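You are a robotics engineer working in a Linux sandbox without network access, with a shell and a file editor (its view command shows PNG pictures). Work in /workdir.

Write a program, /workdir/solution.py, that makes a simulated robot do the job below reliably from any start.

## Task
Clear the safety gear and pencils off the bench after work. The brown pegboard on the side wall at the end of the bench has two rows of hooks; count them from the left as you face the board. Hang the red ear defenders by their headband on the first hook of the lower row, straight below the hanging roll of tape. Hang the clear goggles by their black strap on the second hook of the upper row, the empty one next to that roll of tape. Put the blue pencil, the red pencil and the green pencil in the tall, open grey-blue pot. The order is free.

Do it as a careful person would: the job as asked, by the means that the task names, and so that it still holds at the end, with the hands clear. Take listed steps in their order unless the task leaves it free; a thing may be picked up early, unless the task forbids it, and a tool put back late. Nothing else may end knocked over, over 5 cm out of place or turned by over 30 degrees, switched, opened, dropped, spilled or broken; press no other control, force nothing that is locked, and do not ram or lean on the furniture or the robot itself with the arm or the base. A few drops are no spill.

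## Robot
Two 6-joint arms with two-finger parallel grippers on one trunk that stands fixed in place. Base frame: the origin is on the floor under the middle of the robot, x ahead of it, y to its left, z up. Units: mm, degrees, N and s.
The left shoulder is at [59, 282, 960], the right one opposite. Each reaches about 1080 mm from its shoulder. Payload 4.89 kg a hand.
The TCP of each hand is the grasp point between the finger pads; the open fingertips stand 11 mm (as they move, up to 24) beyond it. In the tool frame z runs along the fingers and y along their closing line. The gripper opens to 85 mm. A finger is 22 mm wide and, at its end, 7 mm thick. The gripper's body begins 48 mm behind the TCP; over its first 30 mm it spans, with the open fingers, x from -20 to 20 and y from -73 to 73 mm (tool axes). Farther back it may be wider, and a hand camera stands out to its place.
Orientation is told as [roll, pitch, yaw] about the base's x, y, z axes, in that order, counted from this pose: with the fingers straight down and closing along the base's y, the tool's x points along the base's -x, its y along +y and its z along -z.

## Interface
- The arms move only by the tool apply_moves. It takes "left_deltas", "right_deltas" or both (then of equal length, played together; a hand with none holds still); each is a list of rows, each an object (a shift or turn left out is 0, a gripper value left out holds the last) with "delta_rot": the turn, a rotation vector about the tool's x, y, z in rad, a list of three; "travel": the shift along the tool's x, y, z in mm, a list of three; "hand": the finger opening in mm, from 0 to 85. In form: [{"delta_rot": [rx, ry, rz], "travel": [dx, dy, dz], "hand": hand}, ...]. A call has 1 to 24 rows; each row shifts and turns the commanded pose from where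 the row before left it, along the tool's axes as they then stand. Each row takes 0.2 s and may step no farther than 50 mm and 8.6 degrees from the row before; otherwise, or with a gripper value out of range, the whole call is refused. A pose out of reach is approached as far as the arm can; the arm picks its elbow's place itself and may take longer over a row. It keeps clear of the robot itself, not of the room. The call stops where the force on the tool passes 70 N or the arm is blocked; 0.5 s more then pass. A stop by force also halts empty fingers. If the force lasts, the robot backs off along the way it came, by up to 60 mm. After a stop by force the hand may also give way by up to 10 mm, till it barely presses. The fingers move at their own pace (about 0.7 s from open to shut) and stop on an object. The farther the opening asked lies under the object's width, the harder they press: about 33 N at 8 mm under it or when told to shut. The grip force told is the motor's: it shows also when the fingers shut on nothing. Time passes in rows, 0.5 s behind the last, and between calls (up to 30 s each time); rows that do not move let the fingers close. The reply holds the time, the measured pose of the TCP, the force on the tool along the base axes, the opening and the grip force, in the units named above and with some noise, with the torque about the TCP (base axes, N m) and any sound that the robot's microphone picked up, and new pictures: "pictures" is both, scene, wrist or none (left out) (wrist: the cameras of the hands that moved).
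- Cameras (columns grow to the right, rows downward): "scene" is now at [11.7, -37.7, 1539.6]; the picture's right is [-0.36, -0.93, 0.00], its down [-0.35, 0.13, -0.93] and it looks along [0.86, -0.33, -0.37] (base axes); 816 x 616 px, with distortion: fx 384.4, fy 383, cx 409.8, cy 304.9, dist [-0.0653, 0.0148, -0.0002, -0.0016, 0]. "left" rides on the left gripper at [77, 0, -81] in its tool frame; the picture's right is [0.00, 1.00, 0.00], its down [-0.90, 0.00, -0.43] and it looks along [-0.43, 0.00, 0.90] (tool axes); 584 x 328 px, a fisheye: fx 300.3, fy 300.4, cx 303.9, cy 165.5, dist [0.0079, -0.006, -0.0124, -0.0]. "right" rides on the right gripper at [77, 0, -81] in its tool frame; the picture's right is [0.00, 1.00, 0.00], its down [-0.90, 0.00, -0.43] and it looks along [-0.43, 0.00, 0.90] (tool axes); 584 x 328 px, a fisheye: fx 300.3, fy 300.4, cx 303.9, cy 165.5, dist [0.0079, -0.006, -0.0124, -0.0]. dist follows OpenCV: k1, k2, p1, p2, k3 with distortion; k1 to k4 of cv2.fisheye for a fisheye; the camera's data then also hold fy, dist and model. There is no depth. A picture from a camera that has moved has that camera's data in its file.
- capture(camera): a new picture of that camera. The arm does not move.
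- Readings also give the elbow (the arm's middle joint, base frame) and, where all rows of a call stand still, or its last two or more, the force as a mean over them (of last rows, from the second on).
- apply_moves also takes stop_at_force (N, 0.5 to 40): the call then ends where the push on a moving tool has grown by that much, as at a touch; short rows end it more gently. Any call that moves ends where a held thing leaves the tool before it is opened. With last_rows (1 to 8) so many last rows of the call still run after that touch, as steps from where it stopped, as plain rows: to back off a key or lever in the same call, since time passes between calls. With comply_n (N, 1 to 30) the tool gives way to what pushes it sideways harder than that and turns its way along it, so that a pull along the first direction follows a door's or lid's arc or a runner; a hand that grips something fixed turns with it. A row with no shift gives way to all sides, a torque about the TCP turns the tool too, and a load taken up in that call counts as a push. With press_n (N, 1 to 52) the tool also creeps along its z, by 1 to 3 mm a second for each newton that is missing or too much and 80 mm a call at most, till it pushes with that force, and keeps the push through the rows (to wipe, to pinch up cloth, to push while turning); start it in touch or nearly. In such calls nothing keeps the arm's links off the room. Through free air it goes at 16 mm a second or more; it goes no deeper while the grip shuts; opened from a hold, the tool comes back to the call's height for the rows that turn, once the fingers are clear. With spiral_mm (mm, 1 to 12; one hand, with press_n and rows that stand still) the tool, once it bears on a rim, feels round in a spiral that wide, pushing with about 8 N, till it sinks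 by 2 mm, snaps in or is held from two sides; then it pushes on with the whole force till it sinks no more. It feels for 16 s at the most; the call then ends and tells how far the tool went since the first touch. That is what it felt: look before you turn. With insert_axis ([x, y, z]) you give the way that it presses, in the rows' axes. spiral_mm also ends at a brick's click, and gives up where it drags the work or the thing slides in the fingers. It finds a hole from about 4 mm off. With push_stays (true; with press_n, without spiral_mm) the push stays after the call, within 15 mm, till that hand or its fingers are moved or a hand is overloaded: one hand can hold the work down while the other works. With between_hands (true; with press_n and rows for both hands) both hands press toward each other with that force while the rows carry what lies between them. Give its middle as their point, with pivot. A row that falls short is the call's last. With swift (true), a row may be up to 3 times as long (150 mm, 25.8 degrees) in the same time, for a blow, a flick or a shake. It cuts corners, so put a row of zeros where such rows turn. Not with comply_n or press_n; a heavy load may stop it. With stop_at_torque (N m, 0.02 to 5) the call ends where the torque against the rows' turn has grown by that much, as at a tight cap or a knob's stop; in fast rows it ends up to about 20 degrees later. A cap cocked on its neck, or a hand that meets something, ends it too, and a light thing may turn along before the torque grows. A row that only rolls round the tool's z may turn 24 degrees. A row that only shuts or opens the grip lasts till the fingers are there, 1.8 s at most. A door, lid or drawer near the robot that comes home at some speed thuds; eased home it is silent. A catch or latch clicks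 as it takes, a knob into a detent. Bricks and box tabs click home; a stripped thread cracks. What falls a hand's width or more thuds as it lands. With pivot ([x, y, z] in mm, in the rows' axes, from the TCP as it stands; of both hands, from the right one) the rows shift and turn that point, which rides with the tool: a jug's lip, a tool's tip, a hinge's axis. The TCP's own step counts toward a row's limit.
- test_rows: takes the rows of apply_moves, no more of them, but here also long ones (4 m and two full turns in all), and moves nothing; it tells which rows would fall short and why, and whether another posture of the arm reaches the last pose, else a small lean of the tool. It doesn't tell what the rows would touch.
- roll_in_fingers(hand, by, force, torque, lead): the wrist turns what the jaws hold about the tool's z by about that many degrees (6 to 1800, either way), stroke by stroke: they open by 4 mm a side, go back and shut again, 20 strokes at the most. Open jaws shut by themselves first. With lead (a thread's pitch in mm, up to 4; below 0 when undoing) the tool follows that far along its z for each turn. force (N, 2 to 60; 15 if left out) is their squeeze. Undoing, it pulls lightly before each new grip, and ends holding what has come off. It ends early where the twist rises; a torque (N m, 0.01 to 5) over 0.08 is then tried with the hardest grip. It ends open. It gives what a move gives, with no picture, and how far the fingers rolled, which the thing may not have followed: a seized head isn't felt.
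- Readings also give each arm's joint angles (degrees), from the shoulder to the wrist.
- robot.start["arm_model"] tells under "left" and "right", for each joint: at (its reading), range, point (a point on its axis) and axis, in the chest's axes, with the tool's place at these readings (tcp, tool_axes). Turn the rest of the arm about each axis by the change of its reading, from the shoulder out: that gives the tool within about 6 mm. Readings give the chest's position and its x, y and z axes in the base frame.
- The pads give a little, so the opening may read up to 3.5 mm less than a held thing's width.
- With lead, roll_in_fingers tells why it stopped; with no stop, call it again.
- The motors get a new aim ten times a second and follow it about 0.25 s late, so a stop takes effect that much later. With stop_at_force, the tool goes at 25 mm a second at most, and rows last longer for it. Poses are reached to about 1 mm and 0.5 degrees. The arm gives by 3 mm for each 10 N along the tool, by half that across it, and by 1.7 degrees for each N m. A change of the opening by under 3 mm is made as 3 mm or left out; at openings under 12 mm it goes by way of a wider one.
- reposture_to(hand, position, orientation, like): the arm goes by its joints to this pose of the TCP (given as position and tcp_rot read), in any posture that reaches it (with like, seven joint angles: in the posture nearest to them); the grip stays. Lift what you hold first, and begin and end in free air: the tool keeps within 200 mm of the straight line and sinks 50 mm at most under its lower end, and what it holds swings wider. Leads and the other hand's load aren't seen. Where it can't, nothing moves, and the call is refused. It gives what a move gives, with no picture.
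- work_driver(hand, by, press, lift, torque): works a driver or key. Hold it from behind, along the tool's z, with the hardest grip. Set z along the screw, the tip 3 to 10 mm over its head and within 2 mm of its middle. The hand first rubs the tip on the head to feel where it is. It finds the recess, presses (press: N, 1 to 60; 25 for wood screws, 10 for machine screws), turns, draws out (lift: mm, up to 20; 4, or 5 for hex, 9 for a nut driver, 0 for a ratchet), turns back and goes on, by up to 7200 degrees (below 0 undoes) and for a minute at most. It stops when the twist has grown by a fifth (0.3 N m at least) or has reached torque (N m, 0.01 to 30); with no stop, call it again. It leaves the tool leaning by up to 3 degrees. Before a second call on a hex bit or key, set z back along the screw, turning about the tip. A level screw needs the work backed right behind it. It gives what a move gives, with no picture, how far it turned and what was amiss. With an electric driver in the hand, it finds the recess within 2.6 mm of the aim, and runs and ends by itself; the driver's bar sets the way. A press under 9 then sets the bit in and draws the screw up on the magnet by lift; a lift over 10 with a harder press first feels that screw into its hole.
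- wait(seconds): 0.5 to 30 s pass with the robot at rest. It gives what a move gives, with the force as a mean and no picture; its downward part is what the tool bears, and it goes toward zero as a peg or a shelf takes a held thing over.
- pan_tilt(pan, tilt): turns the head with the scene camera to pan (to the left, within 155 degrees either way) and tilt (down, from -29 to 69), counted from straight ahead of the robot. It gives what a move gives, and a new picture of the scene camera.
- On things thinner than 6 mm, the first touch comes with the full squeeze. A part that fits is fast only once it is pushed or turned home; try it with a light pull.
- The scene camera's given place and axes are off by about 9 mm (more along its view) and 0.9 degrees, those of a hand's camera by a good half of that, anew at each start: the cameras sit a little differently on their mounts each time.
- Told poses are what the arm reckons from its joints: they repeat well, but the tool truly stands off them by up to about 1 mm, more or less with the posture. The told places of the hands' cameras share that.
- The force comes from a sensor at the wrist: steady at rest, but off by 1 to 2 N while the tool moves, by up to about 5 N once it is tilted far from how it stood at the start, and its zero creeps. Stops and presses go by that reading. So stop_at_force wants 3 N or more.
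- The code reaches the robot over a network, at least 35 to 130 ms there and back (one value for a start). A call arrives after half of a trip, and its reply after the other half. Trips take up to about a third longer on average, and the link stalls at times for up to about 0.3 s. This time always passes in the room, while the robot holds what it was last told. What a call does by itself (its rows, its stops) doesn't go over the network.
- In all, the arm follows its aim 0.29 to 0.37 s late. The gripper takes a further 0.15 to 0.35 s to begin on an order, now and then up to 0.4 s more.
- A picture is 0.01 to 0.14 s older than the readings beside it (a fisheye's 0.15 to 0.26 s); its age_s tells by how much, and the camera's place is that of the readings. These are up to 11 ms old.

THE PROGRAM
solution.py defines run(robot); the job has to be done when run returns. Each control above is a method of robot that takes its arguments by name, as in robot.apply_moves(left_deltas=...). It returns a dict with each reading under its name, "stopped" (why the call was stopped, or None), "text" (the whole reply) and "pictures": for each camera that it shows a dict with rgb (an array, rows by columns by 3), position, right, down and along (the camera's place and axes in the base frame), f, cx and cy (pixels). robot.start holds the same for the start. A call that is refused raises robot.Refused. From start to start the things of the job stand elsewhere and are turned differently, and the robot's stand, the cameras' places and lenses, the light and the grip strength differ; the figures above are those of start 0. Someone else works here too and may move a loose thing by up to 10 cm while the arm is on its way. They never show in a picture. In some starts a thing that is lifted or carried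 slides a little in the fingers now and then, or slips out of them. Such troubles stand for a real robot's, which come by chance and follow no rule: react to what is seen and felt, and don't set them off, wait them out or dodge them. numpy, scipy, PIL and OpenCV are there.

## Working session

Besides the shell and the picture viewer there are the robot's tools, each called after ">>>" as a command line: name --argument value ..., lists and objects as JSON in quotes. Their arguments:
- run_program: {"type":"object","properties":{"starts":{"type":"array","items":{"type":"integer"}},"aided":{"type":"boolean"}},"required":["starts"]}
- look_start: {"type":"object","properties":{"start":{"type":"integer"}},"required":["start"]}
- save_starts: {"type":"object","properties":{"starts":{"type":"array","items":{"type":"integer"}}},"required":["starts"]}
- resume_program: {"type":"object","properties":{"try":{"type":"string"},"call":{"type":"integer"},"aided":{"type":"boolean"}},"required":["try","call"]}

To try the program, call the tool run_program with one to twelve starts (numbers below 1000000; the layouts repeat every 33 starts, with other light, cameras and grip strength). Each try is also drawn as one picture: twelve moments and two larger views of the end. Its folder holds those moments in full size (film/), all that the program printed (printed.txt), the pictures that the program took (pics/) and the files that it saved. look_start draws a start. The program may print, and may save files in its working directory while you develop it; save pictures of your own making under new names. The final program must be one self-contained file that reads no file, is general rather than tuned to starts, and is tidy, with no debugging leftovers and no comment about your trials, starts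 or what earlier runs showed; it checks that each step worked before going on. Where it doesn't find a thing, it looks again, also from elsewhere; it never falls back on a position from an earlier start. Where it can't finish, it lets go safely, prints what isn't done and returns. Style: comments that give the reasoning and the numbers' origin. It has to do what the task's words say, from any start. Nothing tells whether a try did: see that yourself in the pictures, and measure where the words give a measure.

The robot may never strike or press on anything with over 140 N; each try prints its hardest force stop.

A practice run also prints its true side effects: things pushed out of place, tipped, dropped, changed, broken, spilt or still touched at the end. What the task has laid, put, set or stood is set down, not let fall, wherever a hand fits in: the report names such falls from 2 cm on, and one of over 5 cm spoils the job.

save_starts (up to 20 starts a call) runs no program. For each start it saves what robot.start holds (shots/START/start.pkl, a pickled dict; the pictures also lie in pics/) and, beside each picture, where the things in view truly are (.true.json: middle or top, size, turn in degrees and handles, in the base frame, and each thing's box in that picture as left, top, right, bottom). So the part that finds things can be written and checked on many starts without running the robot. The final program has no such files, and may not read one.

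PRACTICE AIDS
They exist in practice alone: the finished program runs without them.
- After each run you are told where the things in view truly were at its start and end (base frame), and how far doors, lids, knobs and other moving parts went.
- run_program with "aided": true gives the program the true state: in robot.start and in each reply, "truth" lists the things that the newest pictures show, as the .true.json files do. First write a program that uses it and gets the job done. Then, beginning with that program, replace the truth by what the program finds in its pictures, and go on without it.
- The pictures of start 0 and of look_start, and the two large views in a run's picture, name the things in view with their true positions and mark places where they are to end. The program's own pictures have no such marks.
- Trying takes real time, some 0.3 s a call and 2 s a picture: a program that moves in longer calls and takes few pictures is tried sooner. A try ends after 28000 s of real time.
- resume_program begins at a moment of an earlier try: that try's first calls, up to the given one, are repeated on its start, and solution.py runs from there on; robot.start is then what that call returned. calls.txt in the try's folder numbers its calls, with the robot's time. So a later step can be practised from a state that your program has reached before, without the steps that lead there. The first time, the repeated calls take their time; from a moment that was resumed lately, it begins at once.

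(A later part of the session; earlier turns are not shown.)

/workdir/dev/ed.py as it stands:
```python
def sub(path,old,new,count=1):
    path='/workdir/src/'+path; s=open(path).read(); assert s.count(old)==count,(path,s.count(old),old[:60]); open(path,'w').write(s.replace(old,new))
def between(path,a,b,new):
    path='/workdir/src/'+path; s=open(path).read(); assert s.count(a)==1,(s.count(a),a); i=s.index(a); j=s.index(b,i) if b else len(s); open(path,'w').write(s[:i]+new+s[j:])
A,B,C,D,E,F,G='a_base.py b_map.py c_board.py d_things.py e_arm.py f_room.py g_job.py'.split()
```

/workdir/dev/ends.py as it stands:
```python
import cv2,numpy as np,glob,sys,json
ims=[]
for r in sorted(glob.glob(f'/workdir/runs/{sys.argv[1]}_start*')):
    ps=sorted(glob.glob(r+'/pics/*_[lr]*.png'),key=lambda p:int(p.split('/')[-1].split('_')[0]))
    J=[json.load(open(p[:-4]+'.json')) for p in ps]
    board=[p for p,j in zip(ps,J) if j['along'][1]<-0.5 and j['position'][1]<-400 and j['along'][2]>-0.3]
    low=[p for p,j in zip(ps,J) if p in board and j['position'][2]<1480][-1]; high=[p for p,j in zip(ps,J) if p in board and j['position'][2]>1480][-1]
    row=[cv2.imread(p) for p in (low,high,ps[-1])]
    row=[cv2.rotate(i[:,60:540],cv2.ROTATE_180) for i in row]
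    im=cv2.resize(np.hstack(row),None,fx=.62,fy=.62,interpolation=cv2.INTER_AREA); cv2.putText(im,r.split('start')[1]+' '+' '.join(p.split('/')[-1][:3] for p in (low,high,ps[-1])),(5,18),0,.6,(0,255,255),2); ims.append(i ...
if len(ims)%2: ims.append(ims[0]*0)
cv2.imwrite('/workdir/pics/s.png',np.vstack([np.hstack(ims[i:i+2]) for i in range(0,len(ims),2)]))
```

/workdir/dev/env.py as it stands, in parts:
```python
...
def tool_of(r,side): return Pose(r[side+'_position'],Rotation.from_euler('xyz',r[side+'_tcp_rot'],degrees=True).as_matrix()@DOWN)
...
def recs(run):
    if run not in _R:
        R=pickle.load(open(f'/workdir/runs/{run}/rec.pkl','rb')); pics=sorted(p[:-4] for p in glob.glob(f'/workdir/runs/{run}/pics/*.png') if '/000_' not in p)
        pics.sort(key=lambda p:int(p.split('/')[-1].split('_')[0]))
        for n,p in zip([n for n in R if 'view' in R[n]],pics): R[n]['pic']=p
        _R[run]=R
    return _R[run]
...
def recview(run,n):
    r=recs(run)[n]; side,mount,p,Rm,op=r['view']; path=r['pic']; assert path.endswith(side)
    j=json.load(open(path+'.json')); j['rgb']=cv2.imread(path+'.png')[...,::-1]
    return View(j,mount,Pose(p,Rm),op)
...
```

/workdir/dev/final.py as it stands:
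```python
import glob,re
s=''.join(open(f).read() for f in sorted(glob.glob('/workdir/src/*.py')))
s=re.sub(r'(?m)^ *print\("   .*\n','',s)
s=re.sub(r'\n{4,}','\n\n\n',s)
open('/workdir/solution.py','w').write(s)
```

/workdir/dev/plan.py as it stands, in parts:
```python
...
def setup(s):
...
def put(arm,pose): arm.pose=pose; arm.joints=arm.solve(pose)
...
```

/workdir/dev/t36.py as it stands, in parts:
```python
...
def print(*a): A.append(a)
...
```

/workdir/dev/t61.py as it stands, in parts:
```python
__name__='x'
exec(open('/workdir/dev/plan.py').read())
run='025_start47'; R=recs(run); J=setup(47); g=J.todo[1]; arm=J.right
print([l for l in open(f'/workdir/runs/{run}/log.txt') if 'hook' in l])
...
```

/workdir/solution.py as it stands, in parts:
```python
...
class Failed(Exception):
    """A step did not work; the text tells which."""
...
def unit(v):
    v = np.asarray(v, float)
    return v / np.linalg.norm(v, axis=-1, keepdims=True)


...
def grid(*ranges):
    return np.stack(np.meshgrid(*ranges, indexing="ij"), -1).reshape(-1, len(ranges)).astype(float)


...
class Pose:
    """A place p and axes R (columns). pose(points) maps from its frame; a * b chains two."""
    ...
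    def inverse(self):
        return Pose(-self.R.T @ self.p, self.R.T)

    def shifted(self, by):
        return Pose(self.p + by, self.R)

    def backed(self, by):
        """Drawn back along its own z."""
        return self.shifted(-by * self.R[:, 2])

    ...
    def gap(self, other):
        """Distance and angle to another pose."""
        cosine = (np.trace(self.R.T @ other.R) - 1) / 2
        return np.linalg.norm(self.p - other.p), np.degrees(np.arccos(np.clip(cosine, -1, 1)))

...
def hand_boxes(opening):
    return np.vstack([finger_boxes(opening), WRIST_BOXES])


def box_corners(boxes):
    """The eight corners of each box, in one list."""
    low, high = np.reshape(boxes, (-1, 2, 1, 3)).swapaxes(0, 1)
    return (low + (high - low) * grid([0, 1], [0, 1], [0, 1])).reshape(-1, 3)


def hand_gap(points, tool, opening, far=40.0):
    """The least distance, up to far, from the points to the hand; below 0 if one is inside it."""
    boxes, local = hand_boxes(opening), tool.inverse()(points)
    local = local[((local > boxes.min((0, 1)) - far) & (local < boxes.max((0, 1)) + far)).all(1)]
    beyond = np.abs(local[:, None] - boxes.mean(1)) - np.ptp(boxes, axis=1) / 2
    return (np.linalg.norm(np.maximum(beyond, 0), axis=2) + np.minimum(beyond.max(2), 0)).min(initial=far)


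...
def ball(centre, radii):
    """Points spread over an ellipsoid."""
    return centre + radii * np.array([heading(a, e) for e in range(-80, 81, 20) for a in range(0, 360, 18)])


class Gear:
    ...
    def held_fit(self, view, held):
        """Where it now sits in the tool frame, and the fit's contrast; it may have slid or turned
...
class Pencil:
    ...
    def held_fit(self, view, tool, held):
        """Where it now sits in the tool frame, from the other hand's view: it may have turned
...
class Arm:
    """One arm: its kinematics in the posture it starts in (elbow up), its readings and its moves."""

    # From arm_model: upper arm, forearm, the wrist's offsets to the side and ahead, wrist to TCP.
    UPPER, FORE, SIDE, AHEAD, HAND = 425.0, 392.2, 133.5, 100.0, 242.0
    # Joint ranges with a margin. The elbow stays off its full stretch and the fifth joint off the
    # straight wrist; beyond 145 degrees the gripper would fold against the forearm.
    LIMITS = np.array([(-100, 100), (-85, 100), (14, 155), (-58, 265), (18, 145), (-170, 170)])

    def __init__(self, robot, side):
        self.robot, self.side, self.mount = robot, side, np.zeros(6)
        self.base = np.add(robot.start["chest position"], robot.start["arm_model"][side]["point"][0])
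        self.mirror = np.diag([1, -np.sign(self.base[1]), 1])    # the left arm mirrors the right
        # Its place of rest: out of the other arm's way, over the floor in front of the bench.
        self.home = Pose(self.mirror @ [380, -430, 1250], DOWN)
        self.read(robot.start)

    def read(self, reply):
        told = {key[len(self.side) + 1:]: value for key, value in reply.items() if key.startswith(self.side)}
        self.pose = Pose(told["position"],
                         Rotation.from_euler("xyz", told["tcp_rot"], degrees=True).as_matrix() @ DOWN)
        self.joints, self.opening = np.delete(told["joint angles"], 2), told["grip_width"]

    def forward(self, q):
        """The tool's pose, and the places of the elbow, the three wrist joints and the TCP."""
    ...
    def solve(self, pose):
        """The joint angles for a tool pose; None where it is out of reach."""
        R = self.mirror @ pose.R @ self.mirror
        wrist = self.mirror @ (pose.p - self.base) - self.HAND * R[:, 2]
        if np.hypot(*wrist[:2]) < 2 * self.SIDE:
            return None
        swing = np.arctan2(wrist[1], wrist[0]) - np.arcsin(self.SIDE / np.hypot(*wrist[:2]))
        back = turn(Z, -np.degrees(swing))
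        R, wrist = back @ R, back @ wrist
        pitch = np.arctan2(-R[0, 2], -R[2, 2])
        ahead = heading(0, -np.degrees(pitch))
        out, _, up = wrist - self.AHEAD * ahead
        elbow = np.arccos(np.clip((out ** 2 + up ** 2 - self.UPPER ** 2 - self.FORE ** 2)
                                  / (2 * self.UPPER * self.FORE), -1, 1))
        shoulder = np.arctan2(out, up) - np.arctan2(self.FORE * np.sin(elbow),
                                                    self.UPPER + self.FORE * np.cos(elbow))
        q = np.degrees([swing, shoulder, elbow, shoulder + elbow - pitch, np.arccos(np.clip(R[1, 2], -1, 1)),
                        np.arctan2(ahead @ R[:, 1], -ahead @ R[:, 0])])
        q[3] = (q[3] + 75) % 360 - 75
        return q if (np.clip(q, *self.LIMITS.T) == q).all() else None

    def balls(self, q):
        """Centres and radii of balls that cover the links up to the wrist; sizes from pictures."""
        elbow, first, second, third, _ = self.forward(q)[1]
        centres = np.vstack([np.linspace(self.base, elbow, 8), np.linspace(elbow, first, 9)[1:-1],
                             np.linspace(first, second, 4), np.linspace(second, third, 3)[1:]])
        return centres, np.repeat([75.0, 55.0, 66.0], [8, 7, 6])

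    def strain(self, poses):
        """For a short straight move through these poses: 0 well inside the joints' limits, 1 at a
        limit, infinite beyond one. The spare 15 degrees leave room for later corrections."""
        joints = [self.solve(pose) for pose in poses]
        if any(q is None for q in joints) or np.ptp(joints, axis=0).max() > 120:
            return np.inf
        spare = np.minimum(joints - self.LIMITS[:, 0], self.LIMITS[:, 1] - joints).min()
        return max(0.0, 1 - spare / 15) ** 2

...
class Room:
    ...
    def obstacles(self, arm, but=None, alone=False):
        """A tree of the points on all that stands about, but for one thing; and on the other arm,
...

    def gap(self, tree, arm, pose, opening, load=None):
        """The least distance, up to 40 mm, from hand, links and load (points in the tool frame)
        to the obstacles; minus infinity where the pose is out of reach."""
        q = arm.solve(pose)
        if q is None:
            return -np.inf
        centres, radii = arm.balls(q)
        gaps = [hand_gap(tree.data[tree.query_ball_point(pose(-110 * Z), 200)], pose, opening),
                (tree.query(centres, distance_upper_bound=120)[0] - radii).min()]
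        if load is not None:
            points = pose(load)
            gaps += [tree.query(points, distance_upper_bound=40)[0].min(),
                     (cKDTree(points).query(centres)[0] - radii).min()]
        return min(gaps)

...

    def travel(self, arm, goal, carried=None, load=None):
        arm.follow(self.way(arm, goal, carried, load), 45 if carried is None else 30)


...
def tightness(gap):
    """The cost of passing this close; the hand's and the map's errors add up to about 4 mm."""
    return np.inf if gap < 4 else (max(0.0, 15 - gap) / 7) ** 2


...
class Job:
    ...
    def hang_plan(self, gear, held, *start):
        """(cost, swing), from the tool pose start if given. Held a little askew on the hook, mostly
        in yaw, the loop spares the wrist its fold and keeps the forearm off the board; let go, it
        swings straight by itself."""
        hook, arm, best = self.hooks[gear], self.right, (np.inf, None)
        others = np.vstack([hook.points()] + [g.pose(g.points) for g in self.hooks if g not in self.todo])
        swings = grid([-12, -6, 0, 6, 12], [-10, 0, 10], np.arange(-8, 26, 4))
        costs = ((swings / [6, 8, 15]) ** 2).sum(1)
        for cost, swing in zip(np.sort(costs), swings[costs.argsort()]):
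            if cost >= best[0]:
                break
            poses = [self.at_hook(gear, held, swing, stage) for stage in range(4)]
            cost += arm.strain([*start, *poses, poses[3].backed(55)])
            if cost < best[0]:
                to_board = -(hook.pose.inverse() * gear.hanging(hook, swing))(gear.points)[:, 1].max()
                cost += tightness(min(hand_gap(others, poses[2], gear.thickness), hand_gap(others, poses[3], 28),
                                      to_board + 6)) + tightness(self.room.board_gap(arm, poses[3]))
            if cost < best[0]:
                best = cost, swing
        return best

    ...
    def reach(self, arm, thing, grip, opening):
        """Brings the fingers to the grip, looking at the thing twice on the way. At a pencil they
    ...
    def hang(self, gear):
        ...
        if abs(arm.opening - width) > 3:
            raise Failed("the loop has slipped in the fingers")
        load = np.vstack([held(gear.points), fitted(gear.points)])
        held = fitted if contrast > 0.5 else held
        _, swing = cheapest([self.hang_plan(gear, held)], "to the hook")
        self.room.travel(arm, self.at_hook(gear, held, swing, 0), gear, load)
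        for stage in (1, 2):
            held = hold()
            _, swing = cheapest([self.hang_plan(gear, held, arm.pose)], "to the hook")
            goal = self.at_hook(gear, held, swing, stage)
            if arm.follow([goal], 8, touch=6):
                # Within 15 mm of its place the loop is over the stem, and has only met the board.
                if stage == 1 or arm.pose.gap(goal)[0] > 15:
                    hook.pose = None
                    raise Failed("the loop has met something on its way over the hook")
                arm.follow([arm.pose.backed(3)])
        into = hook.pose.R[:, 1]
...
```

```bash
cd /workdir; cp -r src dev/src_v7; python - <<'EOF'
exec(open('/workdir/dev/ed.py').read())
sub(E,'''(18, 145), (-170, 170)])
''','''(18, 145), (-170, 170)])
    INNER = 2 * SIDE    # nearer to the first joint's axis, the wrist would make that joint whirl
''')
sub(E,"if np.hypot(*wrist[:2]) < 2 * self.SIDE:","if np.hypot(*wrist[:2]) < self.INNER:")
sub(E,'''    def balls(self, q):''','''    def wrist_radius(self, q):
        return np.linalg.norm((self.forward(q)[1][3] - self.base)[:2])

    def balls(self, q):''')
between(E,'''    def strain(self, poses):''','''        spare = ''','''    def strain(self, poses, *start):
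        """For a short straight move through these poses, from the joint angles start if given: 0 well
        inside the joints' limits, 1 at one, infinite beyond. The spare 15 degrees allow corrections."""
        joints = [self.solve(pose) for pose in poses]
        if any(q is None for q in joints) or np.ptp([*start, *joints], axis=0).max() > 120:
            return np.inf
''')
between(F,'''    def gap(self, tree''','''    def travel(''','''    def gap(self, tree, arm, pose, opening, load=None, q=None):
        """The least distance, up to 40 mm, from hand, links and load (points in the tool frame)
        to the obstacles. Without joint angles q, it is minus infinity for a pose out of reach."""
        q = arm.solve(pose) if q is None else q
        if q is None:
            return -np.inf
        centres, radii = arm.balls(q)
        gaps = [hand_gap(tree.data[tree.query_ball_point(pose(-110 * Z), 200)], pose, opening),
                (tree.query(centres, distance_upper_bound=120)[0] - radii).min()]
        if load is not None:
            points = pose(load)
            gaps += [tree.query(points, distance_upper_bound=40)[0].min(),
                     (cKDTree(points).query(centres)[0] - radii).min()]
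        return min(gaps)

    def board_gap(self, arm, q):
        """How far the links stay off the zone before the pegboard. The link that comes nearest
        does so with a flat end, 12 mm inside its ball."""
        centres, radii = arm.balls(q)
        return (-self.board.inverse()(centres)[:, 1] - radii).min() - self.BOARD_ZONE + 12

    def free_gap(self, tree, arm, q, load):
        """The gap at these joint angles, with the bench's top and the pegboard's zone counted too."""
        pose = arm.forward(q)[0]
        points = pose(np.vstack([box_corners(hand_boxes(arm.opening))] + ([] if load is None else [load])))
        gaps = [self.gap(tree, arm, pose, arm.opening, load, q), points[:, 2].min() - self.bench]
        if self.board is not None:
            gaps += [-self.board.inverse()(points)[:, 1].max() - self.BOARD_ZONE, self.board_gap(arm, q)]
        return min(gaps)

    def way(self, arm, goal, carried=None, load=None):
        """Tool poses along a clear way to the goal. It is straight in the joints, so that it stays
        within their ranges; where that is not clear it rises at its ends or bends in the middle."""
        tree = self.obstacles(arm, carried)
        start, end = np.clip(arm.joints, *(arm.LIMITS + [0.5, -0.5]).T), arm.solve(goal)
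        if end is None or self.free_gap(tree, arm, end, load) < 0:
            raise Failed(f"the {arm.side} arm has no room at its goal")
        # The way may be as tight as its ends are, but no tighter.
        need = min(self.CLEAR, *(self.free_gap(tree, arm, q, load) - 3 for q in (start, end)))
        inner = min(arm.INNER, arm.wrist_radius(start) - 3)
        here, middle = arm.forward(start)[0], arm.forward((start + end) / 2)[0]
        bends = grid([0, -130], [0, -130, 130], [0, 130, 260])
        for rise, bend, sink in sorted(itertools.product((0, 70, 160), bends, (0, 70, 160)),
                                       key=lambda v: v[0] + np.linalg.norm(v[1]) + v[2]):
            vias = [pose.shifted(by) for pose, by in ((here, rise * Z), (middle, bend), (goal, sink * Z)) if by.any()]
            joints = [start] + [arm.solve(via) for via in vias] + [end]
            if any(q is None for q in joints):
                continue
            # A step of 3 degrees moves the hand by 45 mm at the most, less than its own thickness.
            steps = [q for a, b in zip(joints, joints[1:])
                     for q in np.linspace(a, b, int(np.abs(b - a).max() / 3) + 2)[1:]][:-1]
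            if all(arm.wrist_radius(q) >= inner and self.free_gap(tree, arm, q, load) >= need for q in steps):
                return [arm.forward(q)[0] for q in steps] + [goal]
        raise Failed(f"the {arm.side} arm has no clear way")

''')
sub(G,'''"""(cost, swing), from the tool pose start if given. Held''','''"""(cost, swing), from the joint angles start if given. Held''')
sub(G,"cost += arm.strain([*start, *poses, poses[3].backed(55)])","cost += arm.strain([*poses, poses[3].backed(55)], *start)")
sub(G,"tightness(self.room.board_gap(arm, poses[3]))","tightness(self.room.board_gap(arm, arm.solve(poses[3])))")
sub(G,"self.hang_plan(gear, held, arm.pose)","self.hang_plan(gear, held, arm.joints)")
EOF
python dev/final.py; awk 'length>120' solution.py; grep -n "free_gap\|board_gap" src/*.py | grep -v f_room
cat > dev/t63.py <<'EOF'
# ways from poses inside the near-shoulder zone, and old/new comparison on recorded travels
__name__='x'
exec(open('/workdir/dev/plan.py').read())
run='025_start47'; R=recs(run); J=setup(47); g=J.todo[1]; arm=J.right; put(J.left,J.left.home)
held0=Pose(*R[116]['fit']['args'][1]); h1,_=g.held_fit(recview(run,116),held0); h2,_=g.held_fit(recview(run,120),h1)
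arm.read(R[120]); print(arm.wrist_radius(arm.joints),J.hang_plan(g,h2,arm.joints))
tool=tool_of(R[114],'right'); g.pose=tool*held0
keep=Arm.INNER; Arm.INNER=140
poses=[arm.pose.shifted(d*Y) for d in (0,30,60,100)]+[arm.pose.shifted(80*unit(arm.home.p-arm.pose.p))]; qs=[arm.solve(p) for p in poses]; Arm.INNER=keep
for p,q in zip(poses,qs):
    if q is None: print('none'); continue
    arm.pose,arm.joints=p,q
    for name,goal,c,l in (('back',tool.shifted(90*Z),g,held0(g.points)),('home',arm.home,None,None)):
        try: w=J.room.way(arm,goal,c,l); print(round(arm.wrist_radius(q)),name,len(w))
        except Failed as e: print(round(arm.wrist_radius(q)),name,e)
EOF
python dev/t63.py
```

```text
src/g_job.py:226:                                      to_board + 6)) + tightness(self.room.board_gap(arm, arm.solve(poses[3])))
   held goggles 0.53 [8.8 6.6]
   held goggles 0.46 [5.5 1.8]
266.47207821148817 (np.float64(0.8170754966160501), array([0., 0., 4.]))
267 back 27
267 home 50
268 back 28
268 home 49
273 back 28
273 home 48
284 back 29
284 home 47
261 back 31
261 home 49
```

```bash
cd /workdir && cp solution.py /tmp/cur.py && python dev/final.py && cmp solution.py /tmp/cur.py && wc solution.py && python -c "import ast;ast.parse(open('solution.py').read())" && ls
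```

```text
 1697 11736 90897 solution.py
dev
pics
runs
shots
solution.py
src
start0
tab.py
```

>>> run_program --starts '[245,231,232,237,242,249,251,258,261,262]'

```text
start 245: the program ran to its end; ended at 743 s after 239 calls; force stops 0; side effects: none; picture: runs/028_start245/film.png
truly, at the start (base frame, mm): ear defenders middle [694.0, -386.0, 891.0], turned -179.0 degrees; safety goggles middle [728.0, -164.0, 887.0], turned 5.0 degrees; top second tool board hook top [501.0, -778.0, 1656.0], turned -180.0 degrees; worn pencil middle [620.0, 50.0, 854.0], turned 90.0 degrees; blue brush pot middle [752.0, 37.0, 920.0], turned -103.0 degrees; worn pencil middle [670.0, 50.0, 854.0], turned 90.0 degrees; worn pencil middle [805.0, 203.0, 854.0], turned 73.0 degrees; porcelain mill jar middle [700.0, 404.0, 895.0], turned 90.0 degrees
truly, at the end (base frame, mm): ear defenders middle [680.0, -769.0, 1368.0], turned -171.0 degrees; safety goggles middle [501.0, -772.0, 1579.0], turned 179.0 degrees; top second tool board hook top [501.0, -778.0, 1656.0], turned -180.0 degrees; worn pencil middle [759.0, 39.0, 933.0], turned -152.0 degrees; blue brush pot middle [752.0, 37.0, 920.0], turned -103.0 degrees; worn pencil middle [770.0, 35.0, 937.0], turned -151.0 degrees; worn pencil middle [749.0, 29.0, 932.0], turned 137.0 degrees; g clamp middle [429.0, -812.0, 1377.0], turned -9.0 degrees
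truly, parts that move: three roll mill gap dial turns from 0 (shut) to 60 (open) degrees: 0 at the start, 0 to 0 on the way, 0 at the end; front jar roller turns from 0 (shut) to 360 (open) degrees: 0 at the start, 0 to 0 on the way, 0 at the end; jar mill speed dial turns from 0 (shut) to 120 (open) degrees: 0 at the start, 0 to 0 on the way, 0 at the end; feed roller of the mill turns from 0 (shut) to 360 (open) degrees: 0 at the start, 0 to 0 on the way, 0 at the end; back jar roller turns from 0 (shut) to 360 (open) degrees: 0 at the start, 0 to 0 on the way, 0 at the end; three roll mill run switch turns from -7 (shut) to 7 (open) degrees: -7 at the start, -7 to -7 on the way, -7 at the end; roller guard turns from 0 (shut) to 95 (open) degrees: -0 at the start, -0 to -0 on the way, -0 at the end; middle roller of the mill turns from 0 (shut) to 360 (open) degrees: -0 at the start, -0 to -0 on the way, -0 at the end
All done.

start 231: the program ran to its end; ended at 853 s after 277 calls; force stops 0; side effects: none; picture: runs/028_start231/film.png
truly, at the start (base frame, mm): ear defenders middle [750.0, -370.0, 891.0], turned 90.0 degrees; safety goggles middle [809.0, -153.0, 887.0], turned 88.0 degrees; top second tool board hook top [551.0, -778.0, 1656.0], turned -180.0 degrees; worn pencil middle [702.0, 79.0, 854.0], turned -70.0 degrees; blue brush pot middle [846.0, 50.0, 920.0], turned 164.0 degrees; worn pencil middle [699.0, 232.0, 854.0], turned 151.0 degrees; worn pencil middle [817.0, 230.0, 854.0], turned 100.0 degrees; porcelain mill jar middle [750.0, 404.0, 895.0], turned 90.0 degrees
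truly, at the end (base frame, mm): ear defenders middle [729.0, -768.0, 1369.0], turned -170.0 degrees; safety goggles middle [548.0, -766.0, 1579.0], turned -173.0 degrees; top second tool board hook top [551.0, -778.0, 1656.0], turned -180.0 degrees; worn pencil middle [845.0, 31.0, 937.0], turned 139.0 degrees; blue brush pot middle [846.0, 50.0, 920.0], turned 164.0 degrees; worn pencil middle [860.0, 42.0, 937.0], turned 129.0 degrees; worn pencil middle [851.0, 38.0, 939.0], turned -45.0 degrees; g clamp middle [479.0, -812.0, 1377.0], turned -9.0 degrees
truly, parts that move: three roll mill gap dial turns from 0 (shut) to 60 (open) degrees: 0 at the start, 0 to 0 on the way, 0 at the end; front jar roller turns from 0 (shut) to 360 (open) degrees: 0 at the start, 0 to 0 on the way, 0 at the end; jar mill speed dial turns from 0 (shut) to 120 (open) degrees: 0 at the start, 0 to 0 on the way, 0 at the end; feed roller of the mill turns from 0 (shut) to 360 (open) degrees: 0 at the start, 0 to 0 on the way, 0 at the end; three roll mill run switch turns from -7 (shut) to 7 (open) degrees: -7 at the start, -7 to -7 on the way, -7 at the end; roller guard turns from 0 (shut) to 95 (open) degrees: -0 at the start, -0 to -0 on the way, -0 at the end; sieve shaker start button slides from 0 (shut) to 4 (open) mm: -0 at the start, -0 to -0 on the way, -0 at the end; sieve shaker timer dial turns from 0 (shut) to 60 (open) degrees: 0 at the start, 0 to 0 on the way, 0 at the end
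ear defenders: the loop has met something on its way over the hook
All done.

start 232: the program ran to its end; ended at 710 s after 239 calls; force stops 0; side effects: none; picture: runs/028_start232/film.png
truly, at the start (base frame, mm): ear defenders middle [685.0, -391.0, 891.0], turned 14.0 degrees; safety goggles middle [710.0, -180.0, 887.0], turned 90.0 degrees; top second tool board hook top [501.0, -778.0, 1656.0], turned -180.0 degrees; worn pencil middle [630.0, 239.0, 854.0], turned 174.0 degrees; blue brush pot middle [777.0, 17.0, 920.0], turned -107.0 degrees; worn pencil middle [746.0, -69.0, 854.0], turned 179.0 degrees; worn pencil middle [596.0, 34.0, 854.0], turned 77.0 degrees; porcelain mill jar middle [700.0, 404.0, 895.0], turned 90.0 degrees
truly, at the end (base frame, mm): ear defenders middle [676.0, -774.0, 1369.0], turned -166.0 degrees; safety goggles middle [501.0, -764.0, 1579.0], turned -177.0 degrees; top second tool board hook top [501.0, -778.0, 1656.0], turned -180.0 degrees; worn pencil middle [791.0, 7.0, 937.0], turned 120.0 degrees; blue brush pot middle [777.0, 17.0, 920.0], turned -107.0 degrees; worn pencil middle [780.0, 35.0, 939.0], turned 51.0 degrees; worn pencil middle [782.0, 20.0, 932.0], turned -131.0 degrees; g clamp middle [429.0, -812.0, 1377.0], turned -9.0 degrees; cross screwdriver middle [195.0, -781.0, 1360.0], turned -132.0 degrees
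truly, parts that move: three roll mill gap dial turns from 0 (shut) to 60 (open) degrees: 0 at the start, 0 to 0 on the way, 0 at the end; front jar roller turns from 0 (shut) to 360 (open) degrees: 0 at the start, 0 to 0 on the way, 0 at the end; feed roller of the mill turns from 0 (shut) to 360 (open) degrees: 0 at the start, 0 to 0 on the way, 0 at the end; back jar roller turns from 0 (shut) to 360 (open) degrees: 0 at the start, 0 to 0 on the way, 0 at the end; three roll mill run switch turns from -7 (shut) to 7 (open) degrees: -7 at the start, -7 to -7 on the way, -7 at the end; roller guard turns from 0 (shut) to 95 (open) degrees: -0 at the start, -0 to -0 on the way, -0 at the end; middle roller of the mill turns from 0 (shut) to 360 (open) degrees: -0 at the start, -0 to -0 on the way, -0 at the end; sieve shaker start button slides from 0 (shut) to 4 (open) mm: -0 at the start, -0 to -0 on the way, -0 at the end
ear defenders: not where it was last seen
All done.

start 237: the program ran to its end; ended at 691 s after 224 calls; force stops 0; side effects: none; picture: runs/028_start237/film.png
truly, at the start (base frame, mm): ear defenders middle [750.0, -370.0, 891.0], turned 90.0 degrees; safety goggles middle [739.0, -154.0, 887.0], turned -82.0 degrees; top second tool board hook top [551.0, -778.0, 1656.0], turned -180.0 degrees; worn pencil middle [661.0, 187.0, 854.0], turned -109.0 degrees; blue brush pot middle [839.0, 31.0, 920.0], turned 71.0 degrees; worn pencil middle [743.0, 98.0, 854.0], turned 84.0 degrees; worn pencil middle [795.0, 269.0, 854.0], turned -171.0 degrees; porcelain mill jar middle [750.0, 404.0, 895.0], turned 90.0 degrees
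truly, at the end (base frame, mm): ear defenders middle [728.0, -771.0, 1369.0], turned -173.0 degrees; safety goggles middle [552.0, -772.0, 1579.0], turned 180.0 degrees; top second tool board hook top [551.0, -778.0, 1656.0], turned -180.0 degrees; worn pencil middle [841.0, 11.0, 938.0], turned -37.0 degrees; blue brush pot middle [839.0, 31.0, 920.0], turned 71.0 degrees; worn pencil middle [853.0, 23.0, 938.0], turned -51.0 degrees; worn pencil middle [845.0, 18.0, 940.0], turned -42.0 degrees; g clamp middle [479.0, -812.0, 1377.0], turned -9.0 degrees
truly, parts that move: three roll mill gap dial turns from 0 (shut) to 60 (open) degrees: 0 at the start, 0 to 0 on the way, 0 at the end; front jar roller turns from 0 (shut) to 360 (open) degrees: 0 at the start, 0 to 0 on the way, 0 at the end; feed roller of the mill turns from 0 (shut) to 360 (open) degrees: 0 at the start, 0 to 0 on the way, 0 at the end; three roll mill run switch turns from -7 (shut) to 7 (open) degrees: -7 at the start, -7 to -7 on the way, -7 at the end; roller guard turns from 0 (shut) to 95 (open) degrees: -0 at the start, -0 to -0 on the way, -0 at the end; sieve shaker start button slides from 0 (shut) to 4 (open) mm: -0 at the start, -0 to -0 on the way, -0 at the end; sieve shaker timer dial turns from 0 (shut) to 60 (open) degrees: 0 at the start, 0 to 0 on the way, 0 at the end; shaker deck slides from -4 (shut) to 4 (open) mm: 0 at the start, 0 to 0 on the way, 0 at the end
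All done.

start 242: the program ran to its end; ended at 634 s after 217 calls; force stops 0; side effects: none; picture: runs/028_start242/film.png
truly, at the start (base frame, mm): ear defenders middle [725.0, -440.0, 891.0], turned 34.0 degrees; safety goggles middle [710.0, -215.0, 887.0], turned 81.0 degrees; top second tool board hook top [551.0, -828.0, 1656.0], turned -180.0 degrees; worn pencil middle [661.0, 25.0, 854.0], turned -99.0 degrees; blue brush pot middle [830.0, -50.0, 920.0], turned 90.0 degrees; worn pencil middle [734.0, 17.0, 854.0], turned 108.0 degrees; worn pencil middle [770.0, 259.0, 854.0], turned 4.0 degrees; porcelain mill jar middle [750.0, 354.0, 895.0], turned 90.0 degrees
truly, at the end (base frame, mm): ear defenders middle [728.0, -820.0, 1369.0], turned -176.0 degrees; safety goggles middle [552.0, -822.0, 1580.0], turned -178.0 degrees; top second tool board hook top [551.0, -828.0, 1656.0], turned -180.0 degrees; worn pencil middle [829.0, -71.0, 937.0], turned 142.0 degrees; blue brush pot middle [830.0, -50.0, 920.0], turned 90.0 degrees; worn pencil middle [842.0, -59.0, 938.0], turned -49.0 degrees; worn pencil middle [835.0, -63.0, 940.0], turned -44.0 degrees; cross screwdriver middle [245.0, -831.0, 1360.0], turned -132.0 degrees
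truly, parts that move: three roll mill gap dial turns from 0 (shut) to 60 (open) degrees: 0 at the start, 0 to 0 on the way, 0 at the end; front jar roller turns from 0 (shut) to 360 (open) degrees: 0 at the start, 0 to 0 on the way, 0 at the end; feed roller of the mill turns from 0 (shut) to 360 (open) degrees: 0 at the start, 0 to 0 on the way, 0 at the end; sieve shaker timer dial turns from 0 (shut) to 60 (open) degrees: 0 at the start, 0 to 0 on the way, 0 at the end; sieve shaker start button slides from 0 (shut) to 4 (open) mm: -0 at the start, -0 to -0 on the way, -0 at the end; shaker deck slides from -4 (shut) to 4 (open) mm: 0 at the start, 0 to 0 on the way, 0 at the end; back jar roller turns from 0 (shut) to 360 (open) degrees: 0 at the start, 0 to 0 on the way, 0 at the end; pigment sample drawer slides from 0 (shut) to 335 (open) mm: 0 at the start, 0 to 0 on the way, 0 at the end
All done.

start 249: the program ran to its end; ended at 776 s after 270 calls; force stops 0; side effects: none; picture: runs/028_start249/film.png
truly, at the start (base frame, mm): ear defenders middle [750.0, -370.0, 891.0], turned 90.0 degrees; safety goggles middle [790.0, -186.0, 887.0], turned -167.0 degrees; top second tool board hook top [551.0, -778.0, 1656.0], turned -180.0 degrees; worn pencil middle [647.0, 173.0, 854.0], turned -112.0 degrees; blue brush pot middle [824.0, 84.0, 920.0], turned 13.0 degrees; worn pencil middle [728.0, 114.0, 854.0], turned 87.0 degrees; worn pencil middle [714.0, 305.0, 854.0], turned 5.0 degrees; porcelain mill jar middle [750.0, 404.0, 895.0], turned 90.0 degrees
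truly, at the end (base frame, mm): ear defenders middle [727.0, -773.0, 1369.0], turned -166.0 degrees; safety goggles middle [549.0, -776.0, 1579.0], turned -172.0 degrees; top second tool board hook top [551.0, -778.0, 1656.0], turned -180.0 degrees; worn pencil middle [836.0, 73.0, 937.0], turned 132.0 degrees; blue brush pot middle [825.0, 83.0, 920.0], turned 12.0 degrees; worn pencil middle [823.0, 64.0, 938.0], turned -39.0 degrees; worn pencil middle [820.0, 80.0, 934.0], turned 132.0 degrees; g clamp middle [479.0, -812.0, 1377.0], turned -9.0 degrees
truly, parts that move: three roll mill gap dial turns from 0 (shut) to 60 (open) degrees: 0 at the start, 0 to 0 on the way, 0 at the end; front jar roller turns from 0 (shut) to 360 (open) degrees: 0 at the start, 0 to 0 on the way, 0 at the end; jar mill speed dial turns from 0 (shut) to 120 (open) degrees: 0 at the start, 0 to 0 on the way, 0 at the end; feed roller of the mill turns from 0 (shut) to 360 (open) degrees: 0 at the start, 0 to 0 on the way, 0 at the end; three roll mill run switch turns from -7 (shut) to 7 (open) degrees: -7 at the start, -7 to -7 on the way, -7 at the end; roller guard turns from 0 (shut) to 95 (open) degrees: -0 at the start, -0 to -0 on the way, -0 at the end; sieve shaker start button slides from 0 (shut) to 4 (open) mm: -0 at the start, -0 to -0 on the way, -0 at the end; sieve shaker timer dial turns from 0 (shut) to 60 (open) degrees: 0 at the start, 0 to 0 on the way, 0 at the end
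goggles: the right arm was stopped: stopped in row 6 (right hand): the held thing left the tool; the commanded pose is now the measured one
All done.

start 251: the program ran to its end; ended at 716 s after 243 calls; force stops 0; side effects: none; picture: runs/028_start251/film.png
truly, at the start (base frame, mm): ear defenders middle [700.0, -370.0, 891.0], turned 90.0 degrees; safety goggles middle [736.0, -181.0, 887.0], turned -98.0 degrees; top second tool board hook top [501.0, -778.0, 1656.0], turned -180.0 degrees; worn pencil middle [597.0, 39.0, 854.0], turned 91.0 degrees; blue brush pot middle [780.0, 0.0, 920.0], turned 90.0 degrees; worn pencil middle [733.0, 131.0, 854.0], turned 131.0 degrees; worn pencil middle [819.0, 208.0, 854.0], turned 96.0 degrees; porcelain mill jar middle [700.0, 404.0, 895.0], turned 90.0 degrees
truly, at the end (base frame, mm): ear defenders middle [677.0, -771.0, 1369.0], turned -165.0 degrees; safety goggles middle [501.0, -771.0, 1579.0], turned -179.0 degrees; top second tool board hook top [501.0, -778.0, 1656.0], turned -180.0 degrees; worn pencil middle [792.0, 9.0, 937.0], turned -154.0 degrees; blue brush pot middle [780.0, 0.0, 920.0], turned 89.0 degrees; worn pencil middle [774.0, -19.0, 936.0], turned -37.0 degrees; worn pencil middle [784.0, -6.0, 934.0], turned -37.0 degrees; g clamp middle [429.0, -812.0, 1377.0], turned -9.0 degrees
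truly, parts that move: three roll mill gap dial turns from 0 (shut) to 60 (open) degrees: 0 at the start, 0 to 0 on the way, 0 at the end; front jar roller turns from 0 (shut) to 360 (open) degrees: 0 at the start, 0 to 0 on the way, 0 at the end; feed roller of the mill turns from 0 (shut) to 360 (open) degrees: 0 at the start, 0 to 0 on the way, 0 at the end; back jar roller turns from 0 (shut) to 360 (open) degrees: 0 at the start, 0 to 0 on the way, 0 at the end; three roll mill run switch turns from -7 (shut) to 7 (open) degrees: -7 at the start, -7 to -7 on the way, -7 at the end; roller guard turns from 0 (shut) to 95 (open) degrees: -0 at the start, -0 to -0 on the way, -0 at the end; middle roller of the mill turns from 0 (shut) to 360 (open) degrees: -0 at the start, -0 to -0 on the way, -0 at the end; sieve shaker start button slides from 0 (shut) to 4 (open) mm: -0 at the start, -0 to -0 on the way, -0 at the end
All done.

start 258: the program ran to its end; ended at 826 s after 282 calls; force stops 0; side effects: none; picture: runs/028_start258/film.png
truly, at the start (base frame, mm): ear defenders middle [682.0, -356.0, 891.0], turned 78.0 degrees; safety goggles middle [710.0, -180.0, 887.0], turned 90.0 degrees; top second tool board hook top [501.0, -778.0, 1656.0], turned -180.0 degrees; worn pencil middle [803.0, 76.0, 854.0], turned -4.0 degrees; blue brush pot middle [763.0, -28.0, 920.0], turned -176.0 degrees; worn pencil middle [616.0, 14.0, 854.0], turned 117.0 degrees; worn pencil middle [799.0, 384.0, 854.0], turned 91.0 degrees; porcelain mill jar middle [700.0, 404.0, 895.0], turned 90.0 degrees
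truly, at the end (base frame, mm): ear defenders middle [679.0, -769.0, 1368.0], turned -173.0 degrees; safety goggles middle [499.0, -768.0, 1579.0], turned -170.0 degrees; top second tool board hook top [501.0, -778.0, 1656.0], turned -180.0 degrees; worn pencil middle [772.0, -30.0, 932.0], turned -120.0 degrees; blue brush pot middle [763.0, -28.0, 920.0], turned -176.0 degrees; worn pencil middle [781.0, -34.0, 938.0], turned -62.0 degrees; worn pencil middle [764.0, -42.0, 937.0], turned -63.0 degrees; g clamp middle [429.0, -812.0, 1377.0], turned -9.0 degrees
truly, parts that move: three roll mill gap dial turns from 0 (shut) to 60 (open) degrees: 0 at the start, 0 to 0 on the way, 0 at the end; front jar roller turns from 0 (shut) to 360 (open) degrees: 0 at the start, 0 to 0 on the way, 0 at the end; feed roller of the mill turns from 0 (shut) to 360 (open) degrees: 0 at the start, 0 to 0 on the way, 0 at the end; back jar roller turns from 0 (shut) to 360 (open) degrees: 0 at the start, 0 to 0 on the way, 0 at the end; three roll mill run switch turns from -7 (shut) to 7 (open) degrees: -7 at the start, -7 to -7 on the way, -7 at the end; roller guard turns from 0 (shut) to 95 (open) degrees: -0 at the start, -0 to -0 on the way, -0 at the end; middle roller of the mill turns from 0 (shut) to 360 (open) degrees: -0 at the start, -0 to -0 on the way, -0 at the end; sieve shaker start button slides from 0 (shut) to 4 (open) mm: -0 at the start, -0 to -0 on the way, -0 at the end
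red pencil: not where it was last seen
All done.

start 261: the program ran to its end; ended at 691 s after 227 calls; force stops 0; side effects: none; picture: runs/028_start261/film.png
truly, at the start (base frame, mm): ear defenders middle [700.0, -470.0, 891.0], turned 90.0 degrees; bottom left tool board hook top [678.0, -878.0, 1453.0], turned -180.0 degrees; safety goggles middle [710.0, -280.0, 887.0], turned 90.0 degrees; top second tool board hook top [501.0, -878.0, 1656.0], turned -180.0 degrees; worn pencil middle [729.0, 136.0, 854.0], turned -105.0 degrees; blue brush pot middle [780.0, -109.0, 920.0], turned 18.0 degrees; worn pencil middle [621.0, 20.0, 854.0], turned -81.0 degrees; worn pencil middle [812.0, 216.0, 854.0], turned -78.0 degrees; porcelain mill jar middle [700.0, 304.0, 895.0], turned 90.0 degrees; open ended tube middle [679.0, 430.0, 862.0], turned 0.0 degrees
truly, at the end (base frame, mm): ear defenders middle [680.0, -867.0, 1368.0], turned -172.0 degrees; safety goggles middle [500.0, -870.0, 1579.0], turned -177.0 degrees; top second tool board hook top [501.0, -878.0, 1656.0], turned -180.0 degrees; worn pencil middle [780.0, -129.0, 939.0], turned -41.0 degrees; blue brush pot middle [780.0, -109.0, 920.0], turned 18.0 degrees; worn pencil middle [783.0, -110.0, 931.0], turned 125.0 degrees; worn pencil middle [777.0, -118.0, 938.0], turned -50.0 degrees
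truly, parts that move: jar mill speed dial turns from 0 (shut) to 120 (open) degrees: 0 at the start, 0 to 0 on the way, 0 at the end; front jar roller turns from 0 (shut) to 360 (open) degrees: 0 at the start, 0 to 0 on the way, 0 at the end; three roll mill gap dial turns from 0 (shut) to 60 (open) degrees: 0 at the start, 0 to 0 on the way, 0 at the end; back jar roller turns from 0 (shut) to 360 (open) degrees: 0 at the start, 0 to 0 on the way, 0 at the end; sieve shaker start button slides from 0 (shut) to 4 (open) mm: -0 at the start, -0 to -0 on the way, -0 at the end; feed roller of the mill turns from 0 (shut) to 360 (open) degrees: 0 at the start, 0 to 0 on the way, 0 at the end; roller guard turns from 0 (shut) to 95 (open) degrees: -0 at the start, -0 to -0 on the way, -0 at the end; sieve shaker timer dial turns from 0 (shut) to 60 (open) degrees: 0 at the start, 0 to 0 on the way, 0 at the end
All done.

start 262: the program ran to its end; ended at 805 s after 285 calls; force stops 0; side effects: none; picture: runs/028_start262/film.png
truly, at the start (base frame, mm): ear defenders middle [722.0, -394.0, 891.0], turned -178.0 degrees; safety goggles middle [662.0, -159.0, 887.0], turned 86.0 degrees; top second tool board hook top [500.0, -778.0, 1656.0], turned -180.0 degrees; worn pencil middle [617.0, 233.0, 854.0], turned -103.0 degrees; blue brush pot middle [801.0, 7.0, 920.0], turned -101.0 degrees; worn pencil middle [608.0, 18.0, 854.0], turned -125.0 degrees; worn pencil middle [715.0, 181.0, 854.0], turned 108.0 degrees; porcelain mill jar middle [700.0, 404.0, 895.0], turned 90.0 degrees
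truly, at the end (base frame, mm): ear defenders middle [680.0, -774.0, 1368.0], turned -170.0 degrees; safety goggles middle [502.0, -775.0, 1580.0], turned -170.0 degrees; top second tool board hook top [500.0, -778.0, 1656.0], turned -180.0 degrees; worn pencil middle [811.0, -4.0, 938.0], turned -50.0 degrees; blue brush pot middle [801.0, 7.0, 920.0], turned -101.0 degrees; worn pencil middle [789.0, -10.0, 934.0], turned 135.0 degrees; worn pencil middle [803.0, -10.0, 937.0], turned 133.0 degrees; g clamp middle [429.0, -812.0, 1377.0], turned -9.0 degrees
truly, parts that move: three roll mill gap dial turns from 0 (shut) to 60 (open) degrees: 0 at the start, 0 to 0 on the way, 0 at the end; front jar roller turns from 0 (shut) to 360 (open) degrees: 0 at the start, 0 to 0 on the way, 0 at the end; feed roller of the mill turns from 0 (shut) to 360 (open) degrees: 0 at the start, 0 to 0 on the way, 0 at the end; back jar roller turns from 0 (shut) to 360 (open) degrees: 0 at the start, 0 to 0 on the way, 0 at the end; three roll mill run switch turns from -7 (shut) to 7 (open) degrees: -7 at the start, -7 to -7 on the way, -7 at the end; roller guard turns from 0 (shut) to 95 (open) degrees: -0 at the start, -0 to -0 on the way, -0 at the end; middle roller of the mill turns from 0 (shut) to 360 (open) degrees: -0 at the start, -0 to -0 on the way, -0 at the end; sieve shaker start button slides from 0 (shut) to 4 (open) mm: -0 at the start, -0 to -0 on the way, -0 at the end
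blue pencil: the left arm was stopped: stopped in row 8 (left hand): the held thing left the tool; the commanded pose is now the measured one
red pencil: the left arm was stopped: stopped in row 9 (left hand): the held thing left the tool; the commanded pose is now the measured one
green pencil: the left arm was stopped: stopped in row 9 (left hand): the held thing left the tool; the commanded pose is now the measured one
All done.
```

```bash
cd /workdir && python dev/ends.py 028 && ls -la pics/s.png && for s in 231 249 262 232 258; do echo == $s; cat runs/028_start$s/printed.txt; done
```

```text
-rw-r--r-- 1 agent agent 2689404 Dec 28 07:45 pics/s.png
== 231
ear defenders: the loop has met something on its way over the hook
All done.
== 249
goggles: the right arm was stopped: stopped in row 6 (right hand): the held thing left the tool; the commanded pose is now the measured one
All done.
== 262
blue pencil: the left arm was stopped: stopped in row 8 (left hand): the held thing left the tool; the commanded pose is now the measured one
red pencil: the left arm was stopped: stopped in row 9 (left hand): the held thing left the tool; the commanded pose is now the measured one
green pencil: the left arm was stopped: stopped in row 9 (left hand): the held thing left the tool; the commanded pose is now the measured one
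All done.
== 232
ear defenders: not where it was last seen
All done.
== 258
red pencil: not where it was last seen
All done.
```

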